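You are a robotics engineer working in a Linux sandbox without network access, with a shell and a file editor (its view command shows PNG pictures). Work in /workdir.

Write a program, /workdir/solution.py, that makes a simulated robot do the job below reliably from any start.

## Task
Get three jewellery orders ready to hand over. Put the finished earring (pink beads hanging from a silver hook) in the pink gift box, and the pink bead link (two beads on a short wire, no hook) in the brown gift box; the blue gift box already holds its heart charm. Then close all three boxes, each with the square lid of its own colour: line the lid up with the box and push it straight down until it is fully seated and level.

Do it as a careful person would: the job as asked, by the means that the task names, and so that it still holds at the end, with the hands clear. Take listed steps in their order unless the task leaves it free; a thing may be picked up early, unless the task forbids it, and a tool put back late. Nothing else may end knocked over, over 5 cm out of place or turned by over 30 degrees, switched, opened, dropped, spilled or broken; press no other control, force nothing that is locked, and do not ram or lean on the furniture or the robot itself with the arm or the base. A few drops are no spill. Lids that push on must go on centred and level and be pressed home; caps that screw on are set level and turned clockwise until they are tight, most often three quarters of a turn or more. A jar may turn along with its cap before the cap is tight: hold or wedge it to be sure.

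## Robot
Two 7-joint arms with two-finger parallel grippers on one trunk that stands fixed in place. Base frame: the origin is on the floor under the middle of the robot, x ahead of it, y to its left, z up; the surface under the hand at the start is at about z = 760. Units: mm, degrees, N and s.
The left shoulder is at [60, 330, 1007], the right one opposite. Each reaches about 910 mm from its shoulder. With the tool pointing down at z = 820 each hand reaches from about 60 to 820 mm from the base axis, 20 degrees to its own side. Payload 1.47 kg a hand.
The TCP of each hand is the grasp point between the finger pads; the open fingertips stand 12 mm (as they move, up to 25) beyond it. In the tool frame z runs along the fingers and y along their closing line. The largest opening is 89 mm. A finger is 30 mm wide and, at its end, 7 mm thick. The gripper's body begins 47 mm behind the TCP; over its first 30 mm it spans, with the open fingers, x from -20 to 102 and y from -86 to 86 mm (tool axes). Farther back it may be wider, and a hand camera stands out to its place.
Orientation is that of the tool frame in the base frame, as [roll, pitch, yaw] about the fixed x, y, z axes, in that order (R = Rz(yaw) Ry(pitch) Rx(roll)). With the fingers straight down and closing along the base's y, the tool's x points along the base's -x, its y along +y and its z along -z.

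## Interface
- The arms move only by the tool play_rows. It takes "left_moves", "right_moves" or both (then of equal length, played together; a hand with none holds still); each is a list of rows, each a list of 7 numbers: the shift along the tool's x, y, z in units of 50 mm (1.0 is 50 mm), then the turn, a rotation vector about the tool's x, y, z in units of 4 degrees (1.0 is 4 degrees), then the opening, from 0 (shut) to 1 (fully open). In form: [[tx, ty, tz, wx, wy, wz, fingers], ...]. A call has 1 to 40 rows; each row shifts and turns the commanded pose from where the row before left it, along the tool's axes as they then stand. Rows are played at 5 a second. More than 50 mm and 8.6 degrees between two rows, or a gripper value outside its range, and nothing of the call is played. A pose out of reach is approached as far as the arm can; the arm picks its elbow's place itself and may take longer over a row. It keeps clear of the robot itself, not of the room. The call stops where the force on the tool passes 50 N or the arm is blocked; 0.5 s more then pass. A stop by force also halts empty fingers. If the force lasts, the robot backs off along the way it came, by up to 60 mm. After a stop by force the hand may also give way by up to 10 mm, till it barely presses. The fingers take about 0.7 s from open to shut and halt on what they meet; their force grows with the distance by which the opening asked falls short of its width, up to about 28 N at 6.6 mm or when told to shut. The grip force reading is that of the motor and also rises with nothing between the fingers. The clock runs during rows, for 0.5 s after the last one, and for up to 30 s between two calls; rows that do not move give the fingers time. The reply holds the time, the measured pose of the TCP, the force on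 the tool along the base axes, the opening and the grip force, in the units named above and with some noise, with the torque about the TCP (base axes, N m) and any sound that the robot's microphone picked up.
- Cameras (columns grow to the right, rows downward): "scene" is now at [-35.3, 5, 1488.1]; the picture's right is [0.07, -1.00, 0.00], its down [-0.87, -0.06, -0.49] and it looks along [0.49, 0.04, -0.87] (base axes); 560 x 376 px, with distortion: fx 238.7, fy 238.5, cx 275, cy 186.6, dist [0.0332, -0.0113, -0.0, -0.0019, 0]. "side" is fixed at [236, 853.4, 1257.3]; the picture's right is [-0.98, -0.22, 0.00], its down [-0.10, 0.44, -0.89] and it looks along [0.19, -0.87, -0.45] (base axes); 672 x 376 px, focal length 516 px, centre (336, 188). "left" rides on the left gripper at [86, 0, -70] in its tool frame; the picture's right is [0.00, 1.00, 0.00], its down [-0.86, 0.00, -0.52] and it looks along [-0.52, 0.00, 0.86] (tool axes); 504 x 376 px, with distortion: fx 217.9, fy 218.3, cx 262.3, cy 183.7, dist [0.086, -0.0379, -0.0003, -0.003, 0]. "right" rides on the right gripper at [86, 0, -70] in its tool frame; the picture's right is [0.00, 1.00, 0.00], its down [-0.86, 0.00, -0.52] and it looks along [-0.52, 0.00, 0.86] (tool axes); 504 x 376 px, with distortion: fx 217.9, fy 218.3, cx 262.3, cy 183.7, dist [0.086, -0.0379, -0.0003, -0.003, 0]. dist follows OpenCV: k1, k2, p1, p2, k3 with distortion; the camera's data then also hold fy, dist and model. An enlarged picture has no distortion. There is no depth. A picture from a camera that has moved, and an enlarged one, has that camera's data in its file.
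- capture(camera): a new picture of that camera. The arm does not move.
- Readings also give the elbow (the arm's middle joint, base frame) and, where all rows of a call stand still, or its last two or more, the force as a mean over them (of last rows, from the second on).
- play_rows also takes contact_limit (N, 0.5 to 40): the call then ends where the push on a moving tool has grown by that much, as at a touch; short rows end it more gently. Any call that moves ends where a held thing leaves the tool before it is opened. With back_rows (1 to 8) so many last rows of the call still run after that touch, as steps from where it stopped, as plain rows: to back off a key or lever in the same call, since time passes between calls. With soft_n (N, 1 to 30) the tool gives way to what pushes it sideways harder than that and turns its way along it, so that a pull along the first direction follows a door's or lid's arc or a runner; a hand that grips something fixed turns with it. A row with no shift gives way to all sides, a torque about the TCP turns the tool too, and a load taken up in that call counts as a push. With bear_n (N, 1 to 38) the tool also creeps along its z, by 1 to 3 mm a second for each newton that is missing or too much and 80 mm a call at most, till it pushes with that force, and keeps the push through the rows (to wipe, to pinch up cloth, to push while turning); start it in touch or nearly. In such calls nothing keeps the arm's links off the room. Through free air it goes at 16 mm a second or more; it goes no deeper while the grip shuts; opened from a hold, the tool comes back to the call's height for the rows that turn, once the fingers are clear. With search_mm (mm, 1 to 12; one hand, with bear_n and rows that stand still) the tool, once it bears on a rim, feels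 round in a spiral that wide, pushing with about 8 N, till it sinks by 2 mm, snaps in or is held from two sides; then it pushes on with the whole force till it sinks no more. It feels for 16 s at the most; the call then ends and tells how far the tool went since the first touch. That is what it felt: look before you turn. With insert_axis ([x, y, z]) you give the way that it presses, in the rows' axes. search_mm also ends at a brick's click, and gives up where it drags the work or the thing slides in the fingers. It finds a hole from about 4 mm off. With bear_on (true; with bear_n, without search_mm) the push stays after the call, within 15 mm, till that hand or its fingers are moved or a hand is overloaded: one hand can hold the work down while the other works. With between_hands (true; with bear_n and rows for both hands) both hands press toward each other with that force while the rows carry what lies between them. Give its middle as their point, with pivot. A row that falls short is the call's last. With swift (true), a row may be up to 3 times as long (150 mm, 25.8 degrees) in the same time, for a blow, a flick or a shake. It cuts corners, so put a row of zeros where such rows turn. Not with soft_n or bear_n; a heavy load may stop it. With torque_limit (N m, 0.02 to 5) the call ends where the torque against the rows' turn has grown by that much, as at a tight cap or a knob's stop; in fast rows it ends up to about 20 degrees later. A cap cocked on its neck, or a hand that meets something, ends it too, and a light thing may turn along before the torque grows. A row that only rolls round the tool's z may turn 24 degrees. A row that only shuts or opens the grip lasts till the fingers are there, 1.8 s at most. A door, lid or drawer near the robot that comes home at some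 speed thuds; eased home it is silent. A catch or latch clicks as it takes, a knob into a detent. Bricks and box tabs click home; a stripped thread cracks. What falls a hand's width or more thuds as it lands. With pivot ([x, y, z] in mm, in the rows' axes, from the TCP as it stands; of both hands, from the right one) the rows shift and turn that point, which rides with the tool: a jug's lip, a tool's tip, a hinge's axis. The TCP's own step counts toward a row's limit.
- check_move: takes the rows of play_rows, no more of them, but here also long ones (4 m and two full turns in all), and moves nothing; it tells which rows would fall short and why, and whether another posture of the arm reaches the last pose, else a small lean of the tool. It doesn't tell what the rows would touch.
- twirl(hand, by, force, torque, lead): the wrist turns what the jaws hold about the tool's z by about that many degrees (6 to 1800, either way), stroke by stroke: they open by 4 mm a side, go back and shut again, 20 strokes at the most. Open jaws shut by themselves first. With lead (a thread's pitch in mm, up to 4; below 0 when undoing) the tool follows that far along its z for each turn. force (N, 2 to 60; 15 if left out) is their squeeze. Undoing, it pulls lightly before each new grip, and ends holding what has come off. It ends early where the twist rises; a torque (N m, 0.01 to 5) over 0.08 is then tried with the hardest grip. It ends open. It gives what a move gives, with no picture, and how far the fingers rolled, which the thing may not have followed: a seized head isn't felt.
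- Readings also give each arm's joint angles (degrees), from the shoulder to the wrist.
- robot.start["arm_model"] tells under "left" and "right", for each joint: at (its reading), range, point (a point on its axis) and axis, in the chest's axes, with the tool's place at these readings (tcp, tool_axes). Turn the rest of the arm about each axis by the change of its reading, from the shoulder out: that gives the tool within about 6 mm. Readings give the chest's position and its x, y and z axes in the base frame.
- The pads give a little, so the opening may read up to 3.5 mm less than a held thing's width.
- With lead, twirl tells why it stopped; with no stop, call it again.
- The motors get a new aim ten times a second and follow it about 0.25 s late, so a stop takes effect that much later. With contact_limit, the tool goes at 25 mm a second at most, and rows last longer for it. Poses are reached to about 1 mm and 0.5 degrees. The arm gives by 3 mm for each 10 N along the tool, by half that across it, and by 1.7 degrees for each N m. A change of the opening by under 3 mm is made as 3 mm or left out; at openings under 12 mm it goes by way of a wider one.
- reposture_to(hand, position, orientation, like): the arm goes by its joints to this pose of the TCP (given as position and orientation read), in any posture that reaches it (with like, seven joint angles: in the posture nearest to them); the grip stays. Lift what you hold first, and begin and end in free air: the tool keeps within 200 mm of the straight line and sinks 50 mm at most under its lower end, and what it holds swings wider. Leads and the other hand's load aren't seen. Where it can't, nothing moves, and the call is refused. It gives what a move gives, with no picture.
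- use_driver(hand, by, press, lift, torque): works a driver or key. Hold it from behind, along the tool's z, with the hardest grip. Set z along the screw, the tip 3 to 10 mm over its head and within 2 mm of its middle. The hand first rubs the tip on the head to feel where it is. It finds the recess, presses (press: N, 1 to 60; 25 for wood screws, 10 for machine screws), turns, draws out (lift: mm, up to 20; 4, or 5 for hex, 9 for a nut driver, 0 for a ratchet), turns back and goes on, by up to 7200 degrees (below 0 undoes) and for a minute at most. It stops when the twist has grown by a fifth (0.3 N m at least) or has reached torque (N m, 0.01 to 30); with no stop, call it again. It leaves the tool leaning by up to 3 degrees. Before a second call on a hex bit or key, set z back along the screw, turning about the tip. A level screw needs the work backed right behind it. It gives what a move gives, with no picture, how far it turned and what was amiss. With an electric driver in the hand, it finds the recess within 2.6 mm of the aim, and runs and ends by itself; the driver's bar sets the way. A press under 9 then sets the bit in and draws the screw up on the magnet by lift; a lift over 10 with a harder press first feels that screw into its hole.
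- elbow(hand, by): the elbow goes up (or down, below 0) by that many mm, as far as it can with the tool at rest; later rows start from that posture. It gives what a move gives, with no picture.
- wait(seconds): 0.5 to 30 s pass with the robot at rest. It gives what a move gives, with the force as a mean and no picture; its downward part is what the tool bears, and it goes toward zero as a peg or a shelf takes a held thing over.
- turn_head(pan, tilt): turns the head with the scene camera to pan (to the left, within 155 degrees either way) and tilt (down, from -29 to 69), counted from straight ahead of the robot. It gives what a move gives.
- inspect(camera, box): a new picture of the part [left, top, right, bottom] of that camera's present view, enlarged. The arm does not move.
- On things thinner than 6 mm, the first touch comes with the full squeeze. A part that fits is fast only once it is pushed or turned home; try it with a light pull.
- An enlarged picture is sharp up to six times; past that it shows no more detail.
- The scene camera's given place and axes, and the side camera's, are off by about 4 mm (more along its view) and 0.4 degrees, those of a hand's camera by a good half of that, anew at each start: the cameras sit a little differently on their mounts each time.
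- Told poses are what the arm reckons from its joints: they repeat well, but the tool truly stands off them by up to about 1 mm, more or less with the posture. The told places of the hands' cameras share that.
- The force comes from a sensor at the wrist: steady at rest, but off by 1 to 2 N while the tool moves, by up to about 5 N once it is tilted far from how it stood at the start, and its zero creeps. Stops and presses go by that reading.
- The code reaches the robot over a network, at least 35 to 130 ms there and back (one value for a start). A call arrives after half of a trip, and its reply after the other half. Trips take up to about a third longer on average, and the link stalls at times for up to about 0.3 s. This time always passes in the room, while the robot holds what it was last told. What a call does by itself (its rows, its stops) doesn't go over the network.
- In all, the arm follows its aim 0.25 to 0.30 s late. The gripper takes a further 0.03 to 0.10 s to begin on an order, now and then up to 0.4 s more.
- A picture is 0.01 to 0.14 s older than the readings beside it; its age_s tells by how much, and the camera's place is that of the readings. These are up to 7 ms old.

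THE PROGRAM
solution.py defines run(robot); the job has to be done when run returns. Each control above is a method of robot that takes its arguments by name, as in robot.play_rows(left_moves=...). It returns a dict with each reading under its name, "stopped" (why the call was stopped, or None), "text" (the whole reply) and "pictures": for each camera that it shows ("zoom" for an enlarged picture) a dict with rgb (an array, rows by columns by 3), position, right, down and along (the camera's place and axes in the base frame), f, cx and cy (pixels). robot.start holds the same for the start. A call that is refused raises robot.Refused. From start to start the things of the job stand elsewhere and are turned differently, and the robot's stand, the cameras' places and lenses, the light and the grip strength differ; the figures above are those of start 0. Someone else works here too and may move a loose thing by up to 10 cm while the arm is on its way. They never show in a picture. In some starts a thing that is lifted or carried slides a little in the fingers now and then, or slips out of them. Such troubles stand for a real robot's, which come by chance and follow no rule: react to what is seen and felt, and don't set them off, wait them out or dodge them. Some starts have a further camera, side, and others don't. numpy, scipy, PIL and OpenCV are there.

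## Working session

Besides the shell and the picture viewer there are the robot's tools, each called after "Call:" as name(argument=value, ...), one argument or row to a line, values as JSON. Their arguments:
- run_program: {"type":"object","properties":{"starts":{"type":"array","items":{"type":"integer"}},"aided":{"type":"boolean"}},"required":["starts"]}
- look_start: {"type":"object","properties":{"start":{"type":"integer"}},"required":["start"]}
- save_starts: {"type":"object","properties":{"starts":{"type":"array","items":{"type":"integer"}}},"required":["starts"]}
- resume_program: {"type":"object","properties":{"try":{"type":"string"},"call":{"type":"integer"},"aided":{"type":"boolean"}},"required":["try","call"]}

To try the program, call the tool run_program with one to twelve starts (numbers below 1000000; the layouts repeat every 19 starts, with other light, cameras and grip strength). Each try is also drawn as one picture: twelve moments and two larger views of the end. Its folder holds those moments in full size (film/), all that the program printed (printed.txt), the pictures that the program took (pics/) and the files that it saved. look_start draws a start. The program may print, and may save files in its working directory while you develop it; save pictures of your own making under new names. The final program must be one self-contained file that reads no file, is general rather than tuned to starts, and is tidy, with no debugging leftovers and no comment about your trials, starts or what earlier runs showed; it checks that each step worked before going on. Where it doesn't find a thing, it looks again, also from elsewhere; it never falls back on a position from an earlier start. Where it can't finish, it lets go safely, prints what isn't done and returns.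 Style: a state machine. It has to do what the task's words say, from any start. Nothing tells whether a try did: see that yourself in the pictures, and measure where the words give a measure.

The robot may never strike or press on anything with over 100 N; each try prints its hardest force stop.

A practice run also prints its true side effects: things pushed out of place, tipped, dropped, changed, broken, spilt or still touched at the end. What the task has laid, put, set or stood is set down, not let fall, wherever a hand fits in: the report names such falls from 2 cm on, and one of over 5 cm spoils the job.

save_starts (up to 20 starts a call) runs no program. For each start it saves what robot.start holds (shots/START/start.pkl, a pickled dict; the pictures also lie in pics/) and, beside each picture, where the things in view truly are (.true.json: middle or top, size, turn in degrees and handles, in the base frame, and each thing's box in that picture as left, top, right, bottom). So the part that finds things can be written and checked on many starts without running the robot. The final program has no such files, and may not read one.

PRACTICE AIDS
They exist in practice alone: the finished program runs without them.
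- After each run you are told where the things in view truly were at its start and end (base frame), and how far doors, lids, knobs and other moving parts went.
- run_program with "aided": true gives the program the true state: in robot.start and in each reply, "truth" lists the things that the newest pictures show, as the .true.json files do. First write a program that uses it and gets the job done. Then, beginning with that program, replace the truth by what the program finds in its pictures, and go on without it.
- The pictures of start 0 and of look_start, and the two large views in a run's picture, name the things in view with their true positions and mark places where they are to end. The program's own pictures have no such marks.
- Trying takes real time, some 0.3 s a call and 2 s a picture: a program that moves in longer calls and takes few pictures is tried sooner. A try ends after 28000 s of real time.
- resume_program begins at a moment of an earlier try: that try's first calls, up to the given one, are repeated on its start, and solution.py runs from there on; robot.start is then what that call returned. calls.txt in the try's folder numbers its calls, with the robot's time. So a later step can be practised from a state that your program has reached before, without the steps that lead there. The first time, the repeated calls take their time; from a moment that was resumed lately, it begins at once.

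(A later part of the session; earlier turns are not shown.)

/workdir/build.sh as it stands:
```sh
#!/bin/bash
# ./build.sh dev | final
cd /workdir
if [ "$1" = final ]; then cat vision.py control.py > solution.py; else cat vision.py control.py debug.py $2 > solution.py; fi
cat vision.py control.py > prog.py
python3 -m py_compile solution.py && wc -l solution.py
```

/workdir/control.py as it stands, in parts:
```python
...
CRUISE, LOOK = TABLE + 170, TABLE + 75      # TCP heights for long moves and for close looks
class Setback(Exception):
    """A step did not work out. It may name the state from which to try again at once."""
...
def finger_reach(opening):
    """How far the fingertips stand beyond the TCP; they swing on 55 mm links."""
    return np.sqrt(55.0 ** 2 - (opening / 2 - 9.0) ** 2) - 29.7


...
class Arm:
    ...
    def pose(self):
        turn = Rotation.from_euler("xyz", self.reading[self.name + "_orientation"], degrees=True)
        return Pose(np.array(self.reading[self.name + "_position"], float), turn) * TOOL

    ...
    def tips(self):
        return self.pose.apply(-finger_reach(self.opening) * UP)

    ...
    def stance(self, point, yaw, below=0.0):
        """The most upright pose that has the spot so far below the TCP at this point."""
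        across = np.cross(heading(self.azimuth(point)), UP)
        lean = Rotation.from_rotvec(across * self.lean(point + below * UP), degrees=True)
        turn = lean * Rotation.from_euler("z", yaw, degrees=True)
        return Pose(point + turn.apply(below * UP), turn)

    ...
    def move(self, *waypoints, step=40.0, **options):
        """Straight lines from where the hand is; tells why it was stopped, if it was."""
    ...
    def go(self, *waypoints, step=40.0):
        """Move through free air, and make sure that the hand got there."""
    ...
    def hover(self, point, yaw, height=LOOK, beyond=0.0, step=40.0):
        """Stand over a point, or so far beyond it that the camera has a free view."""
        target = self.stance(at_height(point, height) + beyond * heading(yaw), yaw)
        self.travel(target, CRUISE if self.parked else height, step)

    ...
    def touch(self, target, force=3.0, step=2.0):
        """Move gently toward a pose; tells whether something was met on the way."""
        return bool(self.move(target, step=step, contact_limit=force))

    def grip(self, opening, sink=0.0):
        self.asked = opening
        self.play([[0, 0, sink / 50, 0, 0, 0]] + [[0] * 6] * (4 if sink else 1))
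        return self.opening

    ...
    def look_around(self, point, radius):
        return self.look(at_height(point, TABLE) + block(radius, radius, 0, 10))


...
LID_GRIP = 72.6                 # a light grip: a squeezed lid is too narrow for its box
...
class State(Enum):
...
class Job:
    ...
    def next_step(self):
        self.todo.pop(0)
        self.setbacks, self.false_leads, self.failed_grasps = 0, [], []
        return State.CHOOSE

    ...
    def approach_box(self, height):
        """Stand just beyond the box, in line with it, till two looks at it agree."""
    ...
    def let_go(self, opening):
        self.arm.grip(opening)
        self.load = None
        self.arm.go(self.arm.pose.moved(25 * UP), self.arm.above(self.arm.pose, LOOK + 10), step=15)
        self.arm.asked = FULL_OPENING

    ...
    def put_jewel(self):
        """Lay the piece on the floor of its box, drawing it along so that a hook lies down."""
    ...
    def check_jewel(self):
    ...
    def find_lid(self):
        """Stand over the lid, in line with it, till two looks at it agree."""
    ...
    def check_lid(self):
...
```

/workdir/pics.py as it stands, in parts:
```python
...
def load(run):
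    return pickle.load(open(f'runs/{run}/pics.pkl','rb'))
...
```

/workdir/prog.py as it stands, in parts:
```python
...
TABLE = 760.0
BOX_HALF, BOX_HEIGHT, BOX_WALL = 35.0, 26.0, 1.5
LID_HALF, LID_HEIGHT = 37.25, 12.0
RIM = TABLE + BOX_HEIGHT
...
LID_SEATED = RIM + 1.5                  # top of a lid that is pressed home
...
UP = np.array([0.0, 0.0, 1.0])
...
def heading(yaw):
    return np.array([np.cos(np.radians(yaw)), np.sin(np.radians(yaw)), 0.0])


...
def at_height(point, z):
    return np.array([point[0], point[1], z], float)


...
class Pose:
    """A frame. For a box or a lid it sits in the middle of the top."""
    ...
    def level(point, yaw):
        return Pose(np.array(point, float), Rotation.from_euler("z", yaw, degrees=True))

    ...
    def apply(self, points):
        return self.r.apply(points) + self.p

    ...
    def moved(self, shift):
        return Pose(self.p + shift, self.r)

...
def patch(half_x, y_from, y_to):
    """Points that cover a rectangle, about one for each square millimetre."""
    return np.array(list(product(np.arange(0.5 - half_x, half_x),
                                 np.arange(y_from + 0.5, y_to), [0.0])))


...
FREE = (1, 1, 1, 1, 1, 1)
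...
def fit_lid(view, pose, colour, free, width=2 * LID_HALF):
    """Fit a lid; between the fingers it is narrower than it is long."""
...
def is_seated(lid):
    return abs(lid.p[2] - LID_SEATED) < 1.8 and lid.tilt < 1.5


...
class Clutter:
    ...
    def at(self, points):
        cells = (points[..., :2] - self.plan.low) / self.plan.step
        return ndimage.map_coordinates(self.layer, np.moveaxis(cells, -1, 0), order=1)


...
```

```bash
cd /workdir; sed -n 1,400p control.py
```

```text
# -------------------------------------------------------------------- the arms
# A hand's pose is upright here: z up from the TCP, y along the closing line and
# x away from the hand camera. TOOL turns that into the robot's own tool frame.
TOOL = Pose(np.zeros(3), Rotation.from_euler("y", 180, degrees=True))
FULL_OPENING = 88.8
FINGER_HALF, FINGER_THICK, FINGER_THICK_ABOVE = 15.0, 7.2, 12.4
ARM_LENGTH, WRIST_OFFSET, HAND_LENGTH = 640.0, 76.0, 247.0
MOST_LEAN = 25.0
PARK_JOINTS = [-136, 65, 137, 130, -39, 104, -124]  # a posture from which the whole bench is open
AIM_STEPS = np.array([1, 1, 1, 0.5, 0.5, 0.5])      # the arm's resolution in place and turn
CRUISE, LOOK = TABLE + 170, TABLE + 75      # TCP heights for long moves and for close looks


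class Setback(Exception):
    """A step did not work out. It may name the state from which to try again at once."""

    def __init__(self, what, resume=None):
        super().__init__(what)
        self.resume = resume


def finger_reach(opening):
    """How far the fingertips stand beyond the TCP; they swing on 55 mm links."""
    return np.sqrt(55.0 ** 2 - (opening / 2 - 9.0) ** 2) - 29.7


def finger_outline(pose, view):
    """The edges of the open fingertips that the hand camera sees against the bench."""
    x, z = -FINGER_HALF, -finger_reach(FULL_OPENING)
    edges = []
    for side in (1, -1):
        pad, back = side * (FULL_OPENING / 2 + 1.1), side * (FULL_OPENING / 2 + FINGER_THICK)
        edges += [((x, back - 4.8 * side, z), (x, back - 1.2 * side, z), (-1, 0, -1)),
                  ((x, back, z + 1), (x, back, z + 15), (0, side, 0)),
                  ((x + 4, pad, z), (-x - 4, pad, z), (0, -side, 0))]
    return np.array(edges, float)


class Arm:
    def __init__(self, robot, name):
        self.robot, self.name = robot, name
        self.side = 1 if name == "left" else -1
        self.shoulder = np.array([60.0, 330.0 * self.side, 1007.0])
        self.reading = robot.start
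        self.asked = FULL_OPENING
        self.lens = robot.start["pictures"][name]
        self.mount = self.pose.inverse() * told_camera(self.lens)
        self.grey = View(self.lens).grey
        self.calibrated = self.parked = False

    @property
    def pose(self):
        turn = Rotation.from_euler("xyz", self.reading[self.name + "_orientation"], degrees=True)
        return Pose(np.array(self.reading[self.name + "_position"], float), turn) * TOOL

    @property
    def opening(self):
        return self.reading[self.name + "_opening"]

    @property
    def tips(self):
        return self.pose.apply(-finger_reach(self.opening) * UP)

    # Reach
    def lean(self, point):
        """The least outward lean of the hand that brings the TCP to this point."""
        angles = np.radians(np.arange(0, 60, 0.25))
        out = (apart(point, self.shoulder) - HAND_LENGTH * np.sin(angles)
               - WRIST_OFFSET * np.cos(angles))
        up = (point[2] - self.shoulder[2] + HAND_LENGTH * np.cos(angles)
              - WRIST_OFFSET * np.sin(angles))
        return float(np.degrees(min(angles[np.hypot(out, up) <= ARM_LENGTH], default=np.pi / 2)))

    def reaches(self, point, lean=MOST_LEAN):
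        return (self.lean(at_height(point, TABLE + 40)) <= lean
                and apart(point, self.shoulder) > 150)

    def azimuth(self, point):
        return np.degrees(np.arctan2(point[1] - self.shoulder[1], point[0] - self.shoulder[0]))

    def stance(self, point, yaw, below=0.0):
        """The most upright pose that has the spot so far below the TCP at this point."""
        across = np.cross(heading(self.azimuth(point)), UP)
        lean = Rotation.from_rotvec(across * self.lean(point + below * UP), degrees=True)
        turn = lean * Rotation.from_euler("z", yaw, degrees=True)
        return Pose(point + turn.apply(below * UP), turn)

    def yaw_for(self, point, yaw, period):
        """Of the yaws a period apart, the first that the wrist can take at this point."""
        least = self.azimuth(point) + 20 * self.side
        return least + self.side * (self.side * (yaw - least) % period)

    # Motion
    def coordinates(self, pose):
        """Place, lean and yaw, with the yaw counted the way that the wrist can turn."""
        up = pose.r.apply(UP)
        lean = np.cross(UP, up) / np.sinc(np.arccos(min(up[2], 1.0)) / np.pi)
        yaw = Pose(pose.p, Rotation.from_rotvec(-lean) * pose.r).yaw
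        middle = self.azimuth(pose.p) + 130 * self.side
        return np.array([*pose.p, *np.degrees(lean[:2]), middle + wrap(yaw - middle)])

    @staticmethod
    def pose_at(coordinates):
        lean = Rotation.from_rotvec([*coordinates[3:5], 0], degrees=True)
        return Pose(coordinates[:3], lean * Rotation.from_euler("z", coordinates[5], degrees=True))

    def play(self, rows, **options):
        self.parked = False
        for first in range(0, len(rows), 40):
            batch = [[*map(float, row), self.asked / FULL_OPENING] for row in rows[first:][:40]]
            self.reading = self.robot.play_rows(**{self.name + "_moves": batch}, **options)
            if self.reading["stopped"]:
                break
        return self.reading["stopped"]

    def move(self, *waypoints, step=40.0, **options):
        """Straight lines from where the hand is; tells why it was stopped, if it was."""
        stations = [self.coordinates(pose) for pose in (self.pose, *waypoints)]
        path = stations[:1]
        for a, b in zip(stations, stations[1:]):
            count = max(np.linalg.norm((b - a)[:3]) / step, np.linalg.norm((b - a)[3:]) / 7.5)
            path += list(np.linspace(a, b, int(count) + 2)[1:])
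        poses = [self.pose_at(station) * TOOL for station in path]
        steps = [a.inverse() * b for a, b in zip(poses, poses[1:])]
        return self.play([[*s.p / 50, *s.r.as_rotvec(degrees=True) / 4] for s in steps], **options)

    def miss(self, target):
        error = target.inverse() * self.pose
        return np.linalg.norm(error.p), np.degrees(error.r.magnitude())

    def go(self, *waypoints, step=40.0):
        """Move through free air, and make sure that the hand got there."""
        for path in (waypoints, waypoints[-1:]):
            stopped = self.move(*path, step=step)
            if stopped:
                raise Setback(f"the {self.name} arm was stopped: {stopped}")
            if max(self.miss(waypoints[-1])) < 3.0:
                return
        raise Setback(f"the {self.name} arm fell short of its aim")

    def above(self, pose, height):
        return self.stance(at_height(pose.p, height), self.coordinates(pose)[5])

    def travel(self, target, height, step=40.0):
        """Go to a pose, crossing the bench with the TCP no lower than this height."""
        path = [self.above(pose, height) for pose in (self.pose, target) if pose.p[2] < height - 3]
        self.go(*path, target, step=step)

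    def hover(self, point, yaw, height=LOOK, beyond=0.0, step=40.0):
        """Stand over a point, or so far beyond it that the camera has a free view."""
        target = self.stance(at_height(point, height) + beyond * heading(yaw), yaw)
        self.travel(target, CRUISE if self.parked else height, step)

    def settle(self, target, points):
        """Bring points of the hand right over where the target has them.

        The arm takes its aim in coarse steps, so a lean of up to a degree makes up the rest.
        Its joints have some play, so it comes in from above each time.
        """
        def miss(pose):
            return np.abs((target.inverse() * pose).apply(points) - points)[:, :2].max()

        near, leans = (-1, 0, 1), (-2, -1, 0, 1, 2)
        trims = np.array(list(product(near, near, [0], leans, leans, [0])))
        for tolerance in np.linspace(0.35, 0.7, 8):
            if miss(self.pose) < tolerance:
                return
            here = self.coordinates(self.pose)
            nearest = np.round((self.coordinates(target) - here) / AIM_STEPS)
            poses = [self.pose_at(here + (nearest + trim) * AIM_STEPS) for trim in trims]
            costs = [miss(pose) for pose in poses] + 0.025 * (trims[:, 3:] ** 2).sum(1)
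            best = poses[np.argmin(costs)]
            self.go(best.moved(6 * UP), best, step=2)

    def touch(self, target, force=3.0, step=2.0):
        """Move gently toward a pose; tells whether something was met on the way."""
        return bool(self.move(target, step=step, contact_limit=force))

    def grip(self, opening, sink=0.0):
        self.asked = opening
        self.play([[0, 0, sink / 50, 0, 0, 0]] + [[0] * 6] * (4 if sink else 1))
        return self.opening

    def park(self):
        """Take the arm out of the head camera's view and the other arm's way."""
        if self.parked:
            return
        if self.pose.p[2] < CRUISE:
            self.move(self.above(self.pose, CRUISE))
        self.asked = FULL_OPENING
        place = Pose.level([300, 500 * self.side, 1060], 45 * self.side)
        if self.pose.p[2] < 1000:
            self.move(self.above(self.pose.moved(0.4 * (place.p - self.pose.p)), 1000))
        try:
            self.reading = self.robot.reposture_to(
                hand=self.name, position=place.p.tolist(), like=PARK_JOINTS,
                orientation=(place * TOOL).r.as_euler("xyz", degrees=True).tolist())
        except self.robot.Refused:
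            self.move(place)
        self.parked = True

    # Sight
    def picture_of(self, points):
        """An enlarged view from the hand camera, just wide enough for these points."""
        camera = self.pose * self.mount
        local = camera.inverse().apply(points)
        pixels = (self.lens["f"] * local[:, :2] / np.maximum(local[:, 2:], 20)
                  + [self.lens["cx"], self.lens["cy"]])
        whole = np.array(self.lens["rgb"].shape[1::-1])
        low, high = np.clip([pixels.min(0) - 6, pixels.max(0) + 6], 0, whole)
        size = whole * max(0.17, *((high - low) / whole))
        corner = np.clip((low + high - size) / 2, 0, whole - size)
        reply = self.robot.inspect(camera=self.name, box=[int(n) for n in (*corner, *corner + size)])
        return View(reply["pictures"]["zoom"], camera, self.grey)

    def calibrate(self):
        """Put the camera where its view of the open fingertips says that it is."""
        hand = self.pose
        view = self.picture_of(hand.apply(block(FINGER_HALF, 58, -15, 5)))
        fit = fit_edges(view, hand, finger_outline, dark_edge, (7, 4, 2, 1, 0.7), SHIFT)
        if fit.share > 0.85:
            self.mount = self.mount.moved(hand.r.inv().apply(hand.p - fit.pose.p))
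            self.calibrated = True

    def look(self, points):
        """A view of these points that is blind where the fingers are in the way."""
        if not self.calibrated and self.opening > FULL_OPENING - 1:
            self.calibrate()
        z = -finger_reach(self.opening)
        fingers = [block(FINGER_HALF + 1, thick / 2 + 1, z + start - 1, z + 60)
                   + [0, side * (self.opening + thick) / 2, 0] for side in (1, -1)
                   for thick, start in ((FINGER_THICK, 0), (FINGER_THICK_ABOVE, 17), (50, 40))]
        return self.picture_of(points).without(*map(self.pose.apply, fingers))

    def look_around(self, point, radius):
        return self.look(at_height(point, TABLE) + block(radius, radius, 0, 10))


# --------------------------------------------------------------------- the job
BENCH = np.array([170.0, -620.0]), np.array([880.0, 660.0])
ORDERS = {"earring": "pink", "link": "brown"}
TRIES = 8                       # setbacks that one step may have before it is given up
LID_OPENING = 81.0
LID_GRIP = 72.6                 # a light grip: a squeezed lid is too narrow for its box
PRESS = 12.0


class State(Enum):
    SURVEY = auto()
    SEARCH = auto()
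    CHOOSE = auto()
    FIND_JEWEL = auto()
    PICK_JEWEL = auto()
    PUT_JEWEL = auto()
    CHECK_JEWEL = auto()
    FIND_LID = auto()
    PICK_LID = auto()
    ALIGN_LID = auto()
    PUSH_LID = auto()
    PRESS_LID = auto()
    CHECK_LID = auto()
    RECOVER = auto()
    FINISH = auto()


@dataclass
class Load:
    """What a hand holds: its pose in the hand, and where it lay."""
    in_hand: Pose
    lay_at: Pose


class Job:
    def __init__(self, robot):
        self.robot = robot
        self.arms = [Arm(robot, "left"), Arm(robot, "right")]
        self.todo = [*ORDERS, *HUES]            # two pieces to pack, then three boxes to close
        self.given_up = []
        self.setbacks = 0                       # of the present step, as are the next two
        self.false_leads, self.failed_grasps = [], []
        self.boxes, self.lids, self.leads = {}, {}, []      # the overview of the bench
        self.clutter = None
        self.box = self.lid = self.jewel = self.view = self.load = None     # seen from close by

    def run(self):
        state = State.SURVEY
        while state is not State.FINISH:
            try:
                state = getattr(self, state.name.lower())()
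            except Exception as trouble:
                state = self.after_setback(trouble)
        self.finish()

    def after_setback(self, trouble):
        print(f"{self.step}: {trouble}")
        self.setbacks += 1
        if self.setbacks > TRIES + 1:
            return State.FINISH
        if isinstance(trouble, Setback) and trouble.resume and self.setbacks % 4:
            return trouble.resume
        return State.RECOVER

    @property
    def step(self):
        return self.todo[0]

    @property
    def colour(self):
        return ORDERS.get(self.step, self.step)

    def next_step(self):
        self.todo.pop(0)
        self.setbacks, self.false_leads, self.failed_grasps = 0, [], []
        return State.CHOOSE

    def take_arm(self, source, goal):
        """Work with the arm that best reaches both places, or at least the first."""
        self.arm = min(self.arms, key=lambda arm: (
            not arm.reaches(source), max(apart(arm.shoulder, p) for p in (source, goal))))
        for arm in self.arms:
            if arm is not self.arm:
                arm.park()

    # The overview
    def note(self, view, low, high, free):
        """Add what a view shows of the things that are still needed."""
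        for colour, box in find_boxes(view, low, high)[::-1]:
            if colour:
                self.boxes[colour] = box
        for colour in set(HUES) & set(self.todo):
            lid = find_lid(view, colour, low, high, free)
            if lid:
                self.lids[colour] = lid
        if self.step in ORDERS:
            self.leads += [jewel for jewel in find_jewels(view, low, high, 1.0, 0.25)
                           if any(arm.reaches(jewel.pose.p) for arm in self.arms)]

    def open_leads(self):
        """Places where the present piece may lie: not yet ruled out, nor in a filled box."""
        filled = [self.boxes[colour] for piece, colour in ORDERS.items()
                  if piece not in self.todo and colour in self.boxes]
        return [lead for lead in self.leads
                if all(apart(lead.pose.p, spot) > 25 for spot in self.false_leads)
                and all(outside(box, BOX_HALF + 3, lead.pose.p) > 0 for box in filled)]

    def has_leads(self):
        return self.colour in self.boxes and (
            self.open_leads() if self.step in ORDERS else self.colour in self.lids)

    def survey(self):
        for arm in self.arms:
            arm.park()
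        self.robot.turn_head(pan=0, tilt=55)
        tiles = [self.robot.inspect(camera="scene", box=[u, v, u + 140, v + 94])["pictures"]["zoom"]
                 for v in (110, 185) for u in (80, 200, 320)]
        view = View.stitched(tiles)
        self.lids, self.leads = {}, []
        self.note(view, *BENCH, FLAT)
        known = ([pose.apply(1.1 * BOX_SOLID) for pose in self.boxes.values()]
                 + [pose.apply(1.1 * LID_SOLID) for pose in self.lids.values()])
        self.clutter = Clutter(view.without(*known), *BENCH, 1.0)
        return State.CHOOSE

    def search(self):
        """Look over the bench with the hand cameras for what the head camera missed."""
        spots = [np.array([x, y, TABLE]) for y in (-130, -400, 130, 400) for x in (400, 650)]
        if self.colour in self.boxes:
            spots.insert(0, self.boxes[self.colour].p)
        for spot in spots:
            self.take_arm(spot, spot)
            self.arm.hover(spot, self.arm.yaw_for(spot, 0, 1), CRUISE + 30, beyond=50)
            self.note(self.arm.look_around(spot, 150), spot - 190, spot + 190, FREE)
            if self.has_leads():
                return State.CHOOSE
        self.false_leads = []
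        raise Setback("a thing is nowhere to be seen")

    def choose(self):
        if not self.todo:
            return State.FINISH
        if not self.has_leads():
            return State.SEARCH
        return State.FIND_JEWEL if self.step in ORDERS else State.FIND_LID

    def roomy_yaw(self, square):
        """The hand's yaw, in line with a box or lid, that leaves the fingers most room."""
        others = [pose for pose in (*self.boxes.values(), *self.lids.values())
                  if apart(pose.p, square.p) > 30]
        finger = patch(FINGER_HALF + 2, LID_HALF + 2, LID_OPENING / 2 + FINGER_THICK_ABOVE + 2)

        def crowding(yaw):
            points = Pose.level(square.p, yaw).apply(np.vstack([finger, -finger]))
            overlap = sum(np.maximum(-outside(pose, LID_HALF, points), 0).sum() for pose in others)
            return max(0.0, overlap + self.clutter.at(points).sum() - 15)

        first = self.arm.yaw_for(square.p, square.yaw, 90)
        yaws = sorted((first, first + 90 * self.arm.side), key=crowding)
```

```bash
cd /workdir; sed -n 400,800p control.py; cat debug.py
```

```text
        yaws = sorted((first, first + 90 * self.arm.side), key=crowding)
        return yaws[any(apart(failed, square.p) < 10 for failed in self.failed_grasps[-1:])
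                    and len(self.failed_grasps) % 2]

    def free_spot(self):
        """A bare place on the bench that both hands reach."""
        pad = patch(60, -60, 60)[::7]
        squares = [*self.boxes.values(), *self.lids.values()]
        spots = [np.array([x, y, TABLE]) for x in range(280, 561, 20) for y in range(-160, 161, 20)]
        return min(spots, key=lambda spot: self.clutter.at(spot + pad).sum() + sum(
            np.count_nonzero(outside(square, LID_HALF + 15, spot + pad) < 0) for square in squares))

    # Carrying
    def held(self):
        return self.arm.pose * self.load.in_hand

    def sight_box(self, point, radius):
        """The box of the present colour near a point, as the hand camera sees it now."""
        lid = [self.held().apply(LID_SOLID)] if self.step in HUES else []
        self.view = self.arm.look(np.vstack([point + block(radius, radius, 0, 0), *lid]))
        if lid:
            lid = [self.measure_held_lid().apply(LID_SOLID)]
        elif self.arm.opening < BEAD_RADIUS:
            self.load = None
            raise Setback("it slipped out of the fingers")
        others = [box for colour, box in self.boxes.items() if colour != self.colour]
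        for colour, box in find_boxes(self.view.without(*lid), point - radius - 25,
                                      point + radius + 25, LEVEL):
            if colour == self.colour or not (colour or any(apart(box.p, o.p) < 40 for o in others)):
                return box
        return None

    def scan_for_box(self, point, yaw, height):
        for beyond in (40, 110, -30, 180):
            self.arm.hover(point, yaw, height, beyond, step=25)
            box = self.sight_box(point, 150)
            if box:
                return box
        del self.boxes[self.colour]
        raise Setback(f"the {self.colour} box is not where it was")

    def approach_box(self, height):
        """Stand just beyond the box, in line with it, till two looks at it agree."""
        box, last = self.boxes[self.colour], None
        for _ in range(6):
            if not self.arm.reaches(box.p, 12):
                self.load.lay_at = Pose.level(self.free_spot(), 0)
                raise Setback(f"the {self.colour} box is out of this hand's reach")
            roomy = self.roomy_yaw(self.boxes[self.colour])
            yaw = roomy + wrap(box.yaw - roomy, 90)
            self.arm.hover(box.p, yaw, height, 40, step=25)
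            box = self.sight_box(box.p, 50) or self.scan_for_box(box.p, yaw, height)
            if apart(box.p, self.boxes[self.colour].p) > 20:
                self.boxes[self.colour] = Pose.level(at_height(box.p, RIM), box.yaw)
            elif last and apart(box.p, last.p) < 0.8:
                self.box = Pose.level(box.p, yaw + wrap(box.yaw - yaw, 90))
                return
            last = box
        raise Setback(f"the {self.colour} box can't be measured")

    def let_go(self, opening):
        self.arm.grip(opening)
        self.load = None
        self.arm.go(self.arm.pose.moved(25 * UP), self.arm.above(self.arm.pose, LOOK + 10), step=15)
        self.arm.asked = FULL_OPENING

    # Jewellery
    def nearest_jewel(self, point, radius):
        """The pair of beads near a point; among loose beads it has to be a very clear one."""
        self.view = self.arm.look_around(point, radius + 15)
        jewels = find_jewels(self.view, point - radius - 25, point + radius + 25, 0.5, 0.3)
        for jewel in jewels:
            least = 0.6 if len(jewels) > 1 else 0.5 if jewel.kind == "link" else 0.3
            if jewel.score > least and apart(jewel.pose.p, point) < radius:
                return jewel
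        return None

    def find_jewel(self):
        lead = max(self.open_leads(), key=lambda lead: lead.score + 0.1 * (lead.kind == self.step))
        point = lead.pose.p
        self.take_arm(point, self.boxes[self.colour].p)
        self.arm.hover(point, self.arm.yaw_for(point, lead.pose.yaw, 180), LOOK + 25)
        self.jewel = self.nearest_jewel(point, 35)
        if self.jewel and outside(self.boxes[self.colour], BOX_HALF, self.jewel.pose.p) < 0:
            self.box = self.boxes[self.colour]
            return State.CHECK_JEWEL
        only_one_left = self.step == "link" and not self.given_up
        if self.jewel and (self.jewel.kind == self.step or only_one_left):
            return State.PICK_JEWEL
        self.false_leads.append(point)
        if self.jewel:
            return State.CHOOSE
        raise Setback("it is not what the head camera saw")

    def plan_grasp(self):
        """Where the fingertips come down round the beads, clear of all that lies near."""
        beads = self.jewel.pose
        yaw = self.arm.yaw_for(beads.p, beads.yaw, 180)
        clutter = Clutter(self.view.without(beads.apply(block(8, 4.5, -3, 3))),
                          beads.p - 45, beads.p + 45, 0.5)
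        clutter.layer = cv2.GaussianBlur(clutter.layer, (0, 0), 2.0)
        options = []
        for opening, turn in product((18.0, 13.0), range(-30, 31, 10)):
            stance = self.arm.stance(beads.p, yaw + turn, finger_reach(opening))
            soles = stance.r.apply(patch(FINGER_HALF, -opening / 2 - 7, opening / 2 + 7))
            play = opening / 2 - BEAD_RADIUS - 2.0 - 6 * abs(np.sin(np.radians(turn)))
            for along, across in product(range(-14, 15, 2), (-play, 0, play)[:3 * (play > 0)]):
                shift = stance.r.apply([along, across, 0])
                centre = beads.p + shift
                lifted = -(soles + shift)[:, 2].min()
                cost = (clutter.at(centre + soles).sum() + (along / 7) ** 4 + (turn / 12) ** 2
                        + 0.4 * across ** 2 + 0.8 * (18 - opening) + 3 * lifted ** 2
                        + sum(40 for failed in self.failed_grasps if apart(failed, centre) < 4))
                options.append((cost, centre, yaw + turn, opening))
        return min(options, key=lambda option: option[0])[1:]

    def pick_jewel(self):
        arm, point = self.arm, self.jewel.pose.p
        arm.hover(point, arm.yaw_for(point, self.jewel.pose.yaw, 180), LOOK - 10)
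        self.jewel = self.nearest_jewel(point, 25)
        if self.jewel is None:
            raise Setback("the beads are gone")
        centre, yaw, opening = self.plan_grasp()
        self.failed_grasps.append(centre)
        down = arm.stance(at_height(centre, TABLE), yaw, finger_reach(opening))
        arm.grip(opening)
        arm.go(down.moved(40 * UP))
        if arm.touch(down.moved(8 * UP), step=5) or not arm.touch(down.moved(-4 * UP), 2.5, 1.0):
            raise Setback("the fingers did not get down to the beads")
        slope_across = abs(down.r.apply([0, 1.0, 0])[2])
        if not 3.5 < arm.grip(0.0, sink=(opening / 2 - BEAD_RADIUS) * slope_across) < 8.0:
            arm.grip(opening)
            raise Setback("the fingers did not close on the beads")
        self.failed_grasps.pop()
        self.load = Load(arm.pose.inverse() * self.jewel.pose, self.jewel.pose)
        self.leads = [lead for lead in self.leads if apart(lead.pose.p, point) > 30]
        arm.go(arm.pose.moved(20 * UP), step=6)
        return State.PUT_JEWEL

    def put_jewel(self):
        """Lay the piece on the floor of its box, drawing it along so that a hook lies down."""
        arm = self.arm
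        hook = 1.0 if self.step == "earring" else 0.0
        self.approach_box(RIM + 10 + 22 * hook + finger_reach(0))
        along = self.load.in_hand.r.apply([hook, 0, 0])[0]

        def over_floor(height, drawn):
            x = np.clip(-self.load.in_hand.p[0] - drawn * along, -13, 13)
            spot = at_height(self.box.apply([x, 0, 0]), TABLE + BOX_WALL + height)
            return arm.stance(spot, self.box.yaw, finger_reach(arm.opening))

        arm.go(over_floor(arm.tips[2] - TABLE, 0), step=15)
        for height, drawn, force in ((22, 0, 4), (12, 6, 4), (5, 9, 6), (-2, 10, 3)):
            arm.touch(over_floor(height, drawn), force, 1.0 + max(height, 0) / 4)
        if arm.tips[2] > TABLE + 18:
            raise Setback("the fingers did not get down into the box")
        self.let_go(15.0)
        return State.CHECK_JEWEL

    def check_jewel(self):
        for turn in (0, 90):
            self.arm.hover(self.box.p, self.arm.yaw_for(self.box.p, self.box.yaw + turn, 180),
                           LOOK + 10, beyond=60)
            view = self.arm.look(self.box.apply(1.3 * BOX_SOLID))
            jewels = find_jewels(view, self.box.p - 55, self.box.p + 55, 0.5, 0.35)
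            for _, box in find_boxes(view, self.box.p - 70, self.box.p + 70):
                if apart(box.p, self.box.p) < 40 and any(
                        outside(box, BOX_HALF - 3, jewel.pose.p) < 0 for jewel in jewels):
                    return self.next_step()
        self.false_leads.append(self.box.p)
        raise Setback("it is not to be seen in its box")

    # Lids
    def sight_lid(self, point, radius):
        view = self.arm.look_around(point, radius)
        return find_lid(view, self.colour, point - radius - 30, point + radius + 30, FREE)

    def find_lid(self):
        """Stand over the lid, in line with it, till two looks at it agree."""
        lid, last = self.lids[self.colour], None
        for _ in range(5):
            self.take_arm(lid.p, self.boxes[self.colour].p)
            roomy = self.roomy_yaw(self.lids[self.colour])
            yaw = roomy + wrap(lid.yaw - roomy, 90)
            raised = lid.p[2] > LID_LYING + 5
            self.arm.hover(lid.p, yaw, lid.p[2] + 63 - 12 * bool(last), beyond=60 * raised)
            lid = self.sight_lid(lid.p, 55) or self.sight_lid(lid.p, 150)
            if lid is None:
                break
            if apart(lid.p, self.lids[self.colour].p) > 20:
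                self.lids[self.colour] = lid
            elif last and apart(lid.p, last.p) < 1.0:
                self.lid = lid * Pose.level(np.zeros(3), 90 * round(wrap(yaw - lid.yaw) / 90))
                if is_seated(lid):
                    self.box = self.lid.moved((RIM - LID_SEATED) * UP)
                    return State.PRESS_LID
                return State.PICK_LID
            last = lid
        raise Setback("the lid is not where it was")

    def pick_lid(self):
        arm = self.arm
        grasp = self.lid if self.lid.tilt > 2 else Pose.level(self.lid.p, self.lid.yaw)
        down = grasp * Pose.level((finger_reach(2 * LID_HALF) + 2.5 - LID_HEIGHT) * UP, 0)
        lift = down.r.apply(UP)
        self.failed_grasps.append(down.p)
        arm.grip(LID_OPENING)
        arm.go(down.moved(35 * lift))
        if not arm.touch(down.moved(14 * lift), step=5):
            arm.touch(down, step=3)
        if arm.pose.p[2] > down.p[2] + 3:
            raise Setback("the fingers did not get down beside the lid")
        if arm.grip(LID_GRIP) > 2 * LID_HALF + 2:
            arm.grip(LID_OPENING)
            raise Setback("the fingers did not close on the lid alone")
        self.failed_grasps.pop()
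        lying = self.lid.p[2] < LID_LYING + 2
        self.load = Load(arm.pose.inverse() * self.lid,
                         self.lid if lying else Pose.level(self.free_spot(), 0))
        del self.lids[self.colour]
        arm.go(arm.pose.moved(15 * UP), step=6)
        return State.ALIGN_LID

    def measure_held_lid(self):
        fit = fit_lid(self.view, self.held(), self.colour, FREE, self.arm.opening)
        if fit.share < 0.7:
            raise Setback("the lid is not to be seen in the hand")
        self.load.in_hand = self.arm.pose.inverse() * fit.pose
        return fit.pose

    def lid_has_shifted(self):
        """Whether the lid has left the place in the fingers where it was last measured."""
        held = self.held()
        fit = refit_lid(self.arm.look(held.apply(1.15 * LID_SOLID)), held, FREE, self.arm.opening)
        shift = np.abs(fit.pose.apply(LID_SOLID) - held.apply(LID_SOLID)).max()
        return fit.share < 0.75 or shift > 1.5

    def lid_over_box(self, gap):
        """The hand's pose that holds the lid level and in line, its edge so far over the rim."""
        return self.box.moved((gap + LID_HEIGHT) * UP) * self.load.in_hand.inverse()

    def align_lid(self):
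        arm = self.arm
        self.approach_box(RIM + 14 + LID_HEIGHT - self.load.in_hand.p[2])
        arm.go(self.lid_over_box(12), step=15)
        arm.go(self.lid_over_box(3), step=5)
        edge = self.load.in_hand.apply(block(BOX_HALF, BOX_HALF, -LID_HEIGHT, -LID_HEIGHT))
        arm.settle(self.lid_over_box(3), edge)
        if self.lid_has_shifted():
            raise Setback("the lid slid in the fingers", State.ALIGN_LID)
        return State.PUSH_LID

    def push_lid(self):
        arm = self.arm
        if arm.touch(arm.pose.moved(-6 * UP), 4.0) or self.lid_has_shifted():
            arm.go(arm.pose.moved(12 * UP), step=4)
            raise Setback("the lid caught on the rim", State.ALIGN_LID)
        arm.touch(self.lid_over_box(LID_SEATED - RIM - LID_HEIGHT), 4.0)
        self.let_go(LID_OPENING - 2)
        return State.PRESS_LID

    def press_lid(self):
        arm = self.arm
        down = arm.stance(at_height(self.box.p, LID_SEATED), self.box.yaw, finger_reach(0))
        arm.grip(0.0)
        arm.go(down.moved(14 * UP))
        if not arm.touch(down.moved(-4 * UP), step=1.5):
            raise Setback("no lid is to be felt on the box")
        arm.play([[0] * 6] * 8, bear_n=PRESS)
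        arm.move(down.moved(15 * UP), step=8)
        arm.asked = FULL_OPENING
        return State.CHECK_LID

    def check_lid(self):
        self.arm.hover(self.box.p, self.box.yaw, LOOK + 10, beyond=60)
        lid = self.sight_lid(self.box.p, 55)
        if lid is None:
            raise Setback("the lid is not to be seen on its box")
        if is_seated(lid):
            return self.next_step()
        self.lids[self.colour] = lid
        raise Setback("the lid is not seated", State.FIND_LID)

    # Trouble
    def set_down(self):
        """Lay what the hand may still hold on the bench."""
        arm, load = self.arm, self.load
        self.load = None
        spot = load.lay_at.p
        try:
            arm.hover(spot, arm.yaw_for(spot, (load.lay_at * load.in_hand.inverse()).yaw, 180),
                      RIM + 45, step=25)
        finally:
            arm.touch(arm.pose.moved((TABLE + 12 - arm.tips[2]) * UP), step=4)
            arm.touch(arm.pose.moved((TABLE + 1 - arm.tips[2]) * UP))

    def recover(self):
        arm = self.arm
        if self.load:
            self.set_down()
        if arm.opening < LID_OPENING - 3:
            arm.grip(arm.opening + 8)
        if self.setbacks >= TRIES:
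            self.given_up += [step for step in self.todo if step in (self.step, self.colour)]
            self.todo = [self.step] + [step for step in self.todo if step not in self.given_up]
            self.next_step()
        return State.SURVEY if self.todo else State.FINISH

    def finish(self):
        for arm in self.arms:
            with suppress(self.robot.Refused):
                arm.park()
        undone = self.given_up + self.todo
        for step in undone:
            print(f"Not done: the {step} is not in its box." if step in ORDERS
                  else f"Not done: the {step} box is not closed.")
        if not undone:
            print("Both pieces are packed and all three boxes are closed.")


def run(robot):
    Job(robot).run()


# ---- development wrapper (not part of the final program)
import pickle, time, sys, re, traceback
_LOG = open("log.txt", "w")
_PICS = []
TRIES = 4
def dbg(*a):
    print(*a, file=_LOG, flush=True)
def _fmt(p):
    if p is None: return "None"
    e = p.r.as_euler("xyz", degrees=True)
    return "(%.2f %.2f %.2f | %.2f %.2f %.2f)" % (*p.p, *e)
class Logged:
    def __init__(s, robot):
        s.r = robot; s.start = robot.start; s.Refused = robot.Refused; s.truth = {}
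    def __getattr__(s, name):
        f = getattr(s.r, name)
        def call(**kw):
            r = f(**kw)
            if name in ("play_rows", "reposture_to", "wait"):
                h = kw.get("hand") or ("left" if "left_moves" in kw else "right")
                rows = kw.get(h + "_moves", [])
                o = {k: v for k, v in kw.items() if k not in (h + "_moves", "position", "orientation", "like", "hand")}
                e = r[h + "_orientation"]
                dbg("   %6.1f %s %s n=%d %s pos=%s rpy=%s F=%s T=%s op=%s/%s j=%s %s" % (r["clock"], name[:4], h[0], len(rows), o or "", r[h + "_position"],
                    [round(wrap(e[0] - 180), 1), e[1], round(wrap(e[2] - 180), 1)], r[h + "_force"], r[h + "_torque"], r[h + "_opening"], r[h + "_grasp_force"], ",".join("%.0f" % q for q in r[h + "_joint angles"]), (r["stopped"] or "")[:90]))
                m = re.search(r"(?i)[^\n]*(sound|heard|click|thud|out of reach)[^\n]*", r["text"])
                if m: dbg("   SOUND", m.group(0)[-150:])
            return r
        return call
def _wrap_state(name):
    f = getattr(Job, name)
    def g(self):
        dbg("==", name, self.todo[:1])
        t = time.process_time()
        try:
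            return f(self)
        except Setback as e:
            dbg("!! setback", e); raise
        except Exception as e:
            dbg("!! CRASH", traceback.format_exc()); raise
        finally:
            if name == "survey":
                dbg("   boxes", {c: _fmt(p) for c, p in self.boxes.items()}, "lids", {c: _fmt(p) for c, p in self.lids.items()})
                dbg("   leads", [(j.pose.p[:2].round().tolist(), round(j.score, 2), len(j.wire)) for j in self.leads])
            if name in ("find_jewel", "pick_jewel") and self.jewel: dbg("   jewel", _fmt(self.jewel.pose), round(self.jewel.score, 2), len(self.jewel.wire))
            if name in ("align_lid", "put_jewel"): dbg("   box", _fmt(self.box), "in_hand", self.load and _fmt(self.load.in_hand))
            if name == "find_lid": dbg("   lid", _fmt(self.lid))
    setattr(Job, name, g)
for _s in State:
    _wrap_state(_s.name.lower())
def _wrap_fit(name):
    f = globals()[name]
    def g(view, *a, **k):
        r = f(view, *a, **k)
        if sys._getframe(1).f_code.co_name not in ("find_boxes", "find_lid", "<listcomp>"):
            dbg("   ", name, _fmt(r.pose), "share %.2f len %.0f" % (r.share, r.length))
        return r
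    globals()[name] = g
_wrap_fit("fit_lid"); _wrap_fit("fit_box")
_rf = refit_lid
def refit_lid(view, pose, *a):
    r = _rf(view, pose, *a)
    if sys._getframe(1).f_code.co_name == "lid_has_shifted":
        dbg("    SHIFT", _fmt(pose.inverse() * r.pose), "%.2f share %.2f" % (np.abs(r.pose.apply(LID_SOLID) - pose.apply(LID_SOLID)).max(), r.share))
    return r
_sl = Job.sight_lid
def _sight_lid(self, p, radius):
    r = _sl(self, p, radius); dbg("    sight_lid", sys._getframe(1).f_code.co_name, radius, _fmt(r)); return r
Job.sight_lid = _sight_lid
_se = Arm.settle
def _settle(self, target, points):
    e0 = (self.pose.apply(points) - target.apply(points)).mean(0)
    _se(self, target, points)
    dbg("    SETTLE", e0.round(2), target.r.inv().apply((self.pose.apply(points) - target.apply(points)).mean(0)).round(2), _fmt(target.inverse() * self.pose))
Arm.settle = _settle
_pic = Arm.picture_of
def _picture_of(self, points):
    v = _pic(self, points)
    fr = sys._getframe(1); names = []
    while fr and len(names) < 6:
        names.append(fr.f_code.co_name); fr = fr.f_back
    _PICS.append(dict(rgb=v.rgb.astype(np.uint8), origin=v.origin, axes=v.axes, f=v.f, centre=v.centre, hand=self.pose.p, quat=self.pose.r.as_quat(), opening=self.opening, grey=self.grey, names=names, arm=self.name, clock=self.reading.get("clock")))
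    dbg("    pic", len(_PICS) - 1, names[:3])
    return v
Arm.picture_of = _picture_of
_cal = Arm.calibrate
def _calibrate(self):
    _cal(self); dbg("    mount", self.name, self.calibrated, self.mount.p.round(2))
Arm.calibrate = _calibrate
_plan = Job.plan_grasp
def _plan_grasp(self):
    r = _plan(self); dbg("    grasp", (self.jewel.pose.inverse().apply(r[0])).round(1), "turn", round(wrap(r[1] - self.jewel.pose.yaw, 180)), "opening", r[2]); return r
Job.plan_grasp = _plan_grasp
_fj = find_jewels
def find_jewels(view, low, high, step, least):
    r = _fj(view, low, high, step, min(least, 0.2))
    if step < 1: dbg("    jewels", [(j.pose.p[:2].round(1).tolist(), round(j.pose.yaw), round(j.score, 2), len(j.wire)) for j in r[:4]])
    return [j for j in r if j.score > least]
def run(robot):
    try:
        Job(Logged(robot)).run()
    finally:
        pickle.dump(_PICS, open("pics.pkl", "wb"))

_sb = Job.sight_box
def _sight_box(self, p, radius):
    r = _sb(self, p, radius); dbg("    sight_box", radius, _fmt(r)); return r
Job.sight_box = _sight_box
```

```bash
cd /workdir; cp control.py control_old3.py; cp vision.py vision_old3.py; cat exp6.py; cat exp7.py; cat st.py; cat lg.py
```

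```text
def _pick(self):
    arm = self.arm
    grasp = Pose.level(self.lid.p, self.lid.yaw)
    down = grasp * Pose.level((finger_reach(2 * LID_HALF) + 2.5 - LID_HEIGHT) * UP, 0)
    arm.grip(LID_OPENING); arm.go(down.moved(35 * UP)); arm.touch(down, step=3)
    def raw(rows):
        t = arm.reading["clock"]
        arm.reading = self.robot.play_rows(**{arm.name + "_moves": [[0, 0, 0, 0, 0, 0, o / FULL_OPENING] for o in rows]})
        d = arm.reading["clock"] - t
        return "%s%.1f/%.1f%s" % ("L" if d > 1.55 else "", arm.opening, arm.reading[arm.name + "_grasp_force"], "!" if arm.reading["stopped"] else "")
    out = []
    for g in (73.8, 73.4, 73.0, 72.6, 72.2, 71.8, 71.2, 70.4):
        out.append("|%.1f|" % g)
        for i in range(4):
            out.append(raw([g, g])); raw([81, 81])
    dbg("CYC", self.colour, " ".join(out))
    arm.grip(FULL_OPENING)
    return self.next_step()
Job.pick_lid = _pick
def run(robot):
    job = Job(Logged(robot)); job.todo = ["pink", "brown", "blue"]; job.run()

def run(robot):
    t = [0.0]
    def raw(os):
        r = robot.play_rows(right_moves=[[0, 0, 0, 0, 0, 0, o / FULL_OPENING] for o in os])
        d = r["clock"] - t[0]; t[0] = r["clock"]
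        return "%.1f:%.1f" % (d - 0.2 * len(os), r["right_opening"])
    for a, b in ((81, 72.6), (88.8, 81), (75.7, 72.6), (76.5, 72.6), (78, 72.6), (79, 72.6), (80, 72.6), (82, 72.6), (84, 72.6), (88.8, 72.6), (74.6, 72.6), (73.8, 72.6)):
        out = []
        for i in range(10):
            raw([88.8, 88.8]); first = raw([a, a]) if a < 88 else ""
            out.append(first + ">" + raw([b, b]))
        dbg("CYC", a, b, " ".join(out))
import sys,glob,re
# st.py runprefix : compact status of a batch
for f in sorted(glob.glob(f'runs/{sys.argv[1]}_start*/log.txt'),key=lambda s:int(re.search(r'start(\d+)',s).group(1))):
    L=open(f).read().split('\n'); print('--',f.split('/')[1])
    pat=sys.argv[2] if len(sys.argv)>2 else '!!|SOUND'
    st=''
    for l in L:
        if l.startswith('=='): st=l[3:]
        if re.search(pat,l): print('  ',st if '!!' in l else '',re.sub(r'\s+',' ',l)[:170])
import sys,re
# lg.py run from_regex [nth] [count]
run,pat=sys.argv[1:3]; nth=int(sys.argv[3]) if len(sys.argv)>3 else 0; n=int(sys.argv[4]) if len(sys.argv)>4 else 40
L=open(f'runs/{run}/log.txt').read().split('\n')
i=[k for k,l in enumerate(L) if re.search(pat,l)][nth]
for l in L[i:i+n]:
    l=re.sub(r'\s+',' ',l).replace(', ',',').replace('contact_limit','cl').replace(' play','')
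    l=re.sub(r' j=\S+','',l); l=re.sub(r'stopped in row (\d+) \(\w+ hand\): the force on the tool changed.*',r'TOUCH\1',l)
    if l.startswith(' pic') and '-p' not in sys.argv: continue
    print(l[:200])
```

```bash
cd /workdir; python3 - <<'EOF'
import re
s=open('control.py').read()
def rep(a,b):
    global s
    assert s.count(a)==1,(s.count(a),a)
    s=s.replace(a,b)
rep("LID_GRIP = 72.6  ","LID_GRIP = 73.3  ")
rep('''        clutter.layer = cv2.GaussianBlur(clutter.layer, (0, 0), 2.0)
        options = []
''','''        clutter.layer = cv2.GaussianBlur(clutter.layer, (0, 0), 2.0)
        flanks = [clutter.at(beads.apply(patch(9, y, y + 4))).sum() for y in (-9, 5)]
        if min(flanks) > 12 and not self.failed_grasps:
            clutter.layer[:] = 0        # the beads lie on a thing, and the fingers may stand on it
        options = []
''')
a=s.index("    def put_jewel(self):"); b=s.index("    def check_jewel(self):")
s=s[:a]+'''    def put_jewel(self):
        """Lay the piece on the floor of its box; a hook that props it up is drawn flat."""
        arm = self.arm
        hook = 1.0 if self.step == "earring" else 0.0
        self.approach_box(RIM + 10 + 22 * hook + finger_reach(0))
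        draw = -14 * self.load.in_hand.r.apply([hook, 0, 0])[0]
        end = np.clip(0.8 * draw - self.load.in_hand.p[0], -14, 14)
        spot = self.box.apply([np.clip(end - draw, -15, 15), 0, 0])
        down = arm.stance(at_height(spot, TABLE + BOX_WALL), self.box.yaw, finger_reach(0))
        arm.go(down.moved((arm.tips[2] - TABLE) * UP), step=15)
        if not arm.touch(down.moved(6 * UP), step=4):
            arm.touch(down.moved(-3 * UP), step=1)
        if TABLE + 6 < arm.tips[2] < RIM - 4:
            arm.move(arm.pose.moved(draw * heading(self.box.yaw)), step=1.5, bear_n=3)
            arm.touch(arm.pose.moved((TABLE - 1 - arm.tips[2]) * UP), step=1.5)
        if arm.tips[2] > RIM - 4:
            raise Setback("the fingers did not get down into the box")
        self.let_go(15.0)
        return State.CHECK_JEWEL

'''+s[b:]
rep('''                if is_seated(lid):
                    self.box = self.lid.moved((RIM - LID_SEATED) * UP)
''','''                if abs(lid.p[2] - LID_SEATED) < 3 and lid.tilt < 5:
                    self.box = Pose.level(at_height(lid.p, RIM), self.lid.yaw)
''')
rep("        if arm.grip(LID_GRIP) > 2 * LID_HALF + 2:","        if arm.grip(LID_GRIP - 0.3 * max(self.setbacks - 2, 0)) > 2 * LID_HALF + 2:")
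a=s.index("    def check_lid(self):"); b=s.index("    # Trouble")
s=s[:a]+'''    def check_lid(self):
        self.arm.hover(self.box.p, self.box.yaw, LOOK + 10, beyond=60)
        view = self.arm.look_around(self.box.p, 55)
        home = Pose.level(at_height(self.box.p, LID_SEATED), self.box.yaw)
        for width in (2 * LID_HALF, LID_GRIP):
            fit = fit_lid(view, home, self.colour, FREE, width)
            if fit.share > 0.8 and is_seated(fit.pose):
                return self.next_step()
        lid = find_lid(view, self.colour, home.p - 85, home.p + 85, FREE)
        if lid is None:
            raise Setback("the lid is not to be seen on its box")
        if is_seated(lid):
            return self.next_step()
        self.lids[self.colour] = lid
        raise Setback("the lid is not seated", State.FIND_LID)

'''+s[b:]
open('control.py','w').write(s)
EOF
./build.sh dev
```

```text
1380 solution.py
```

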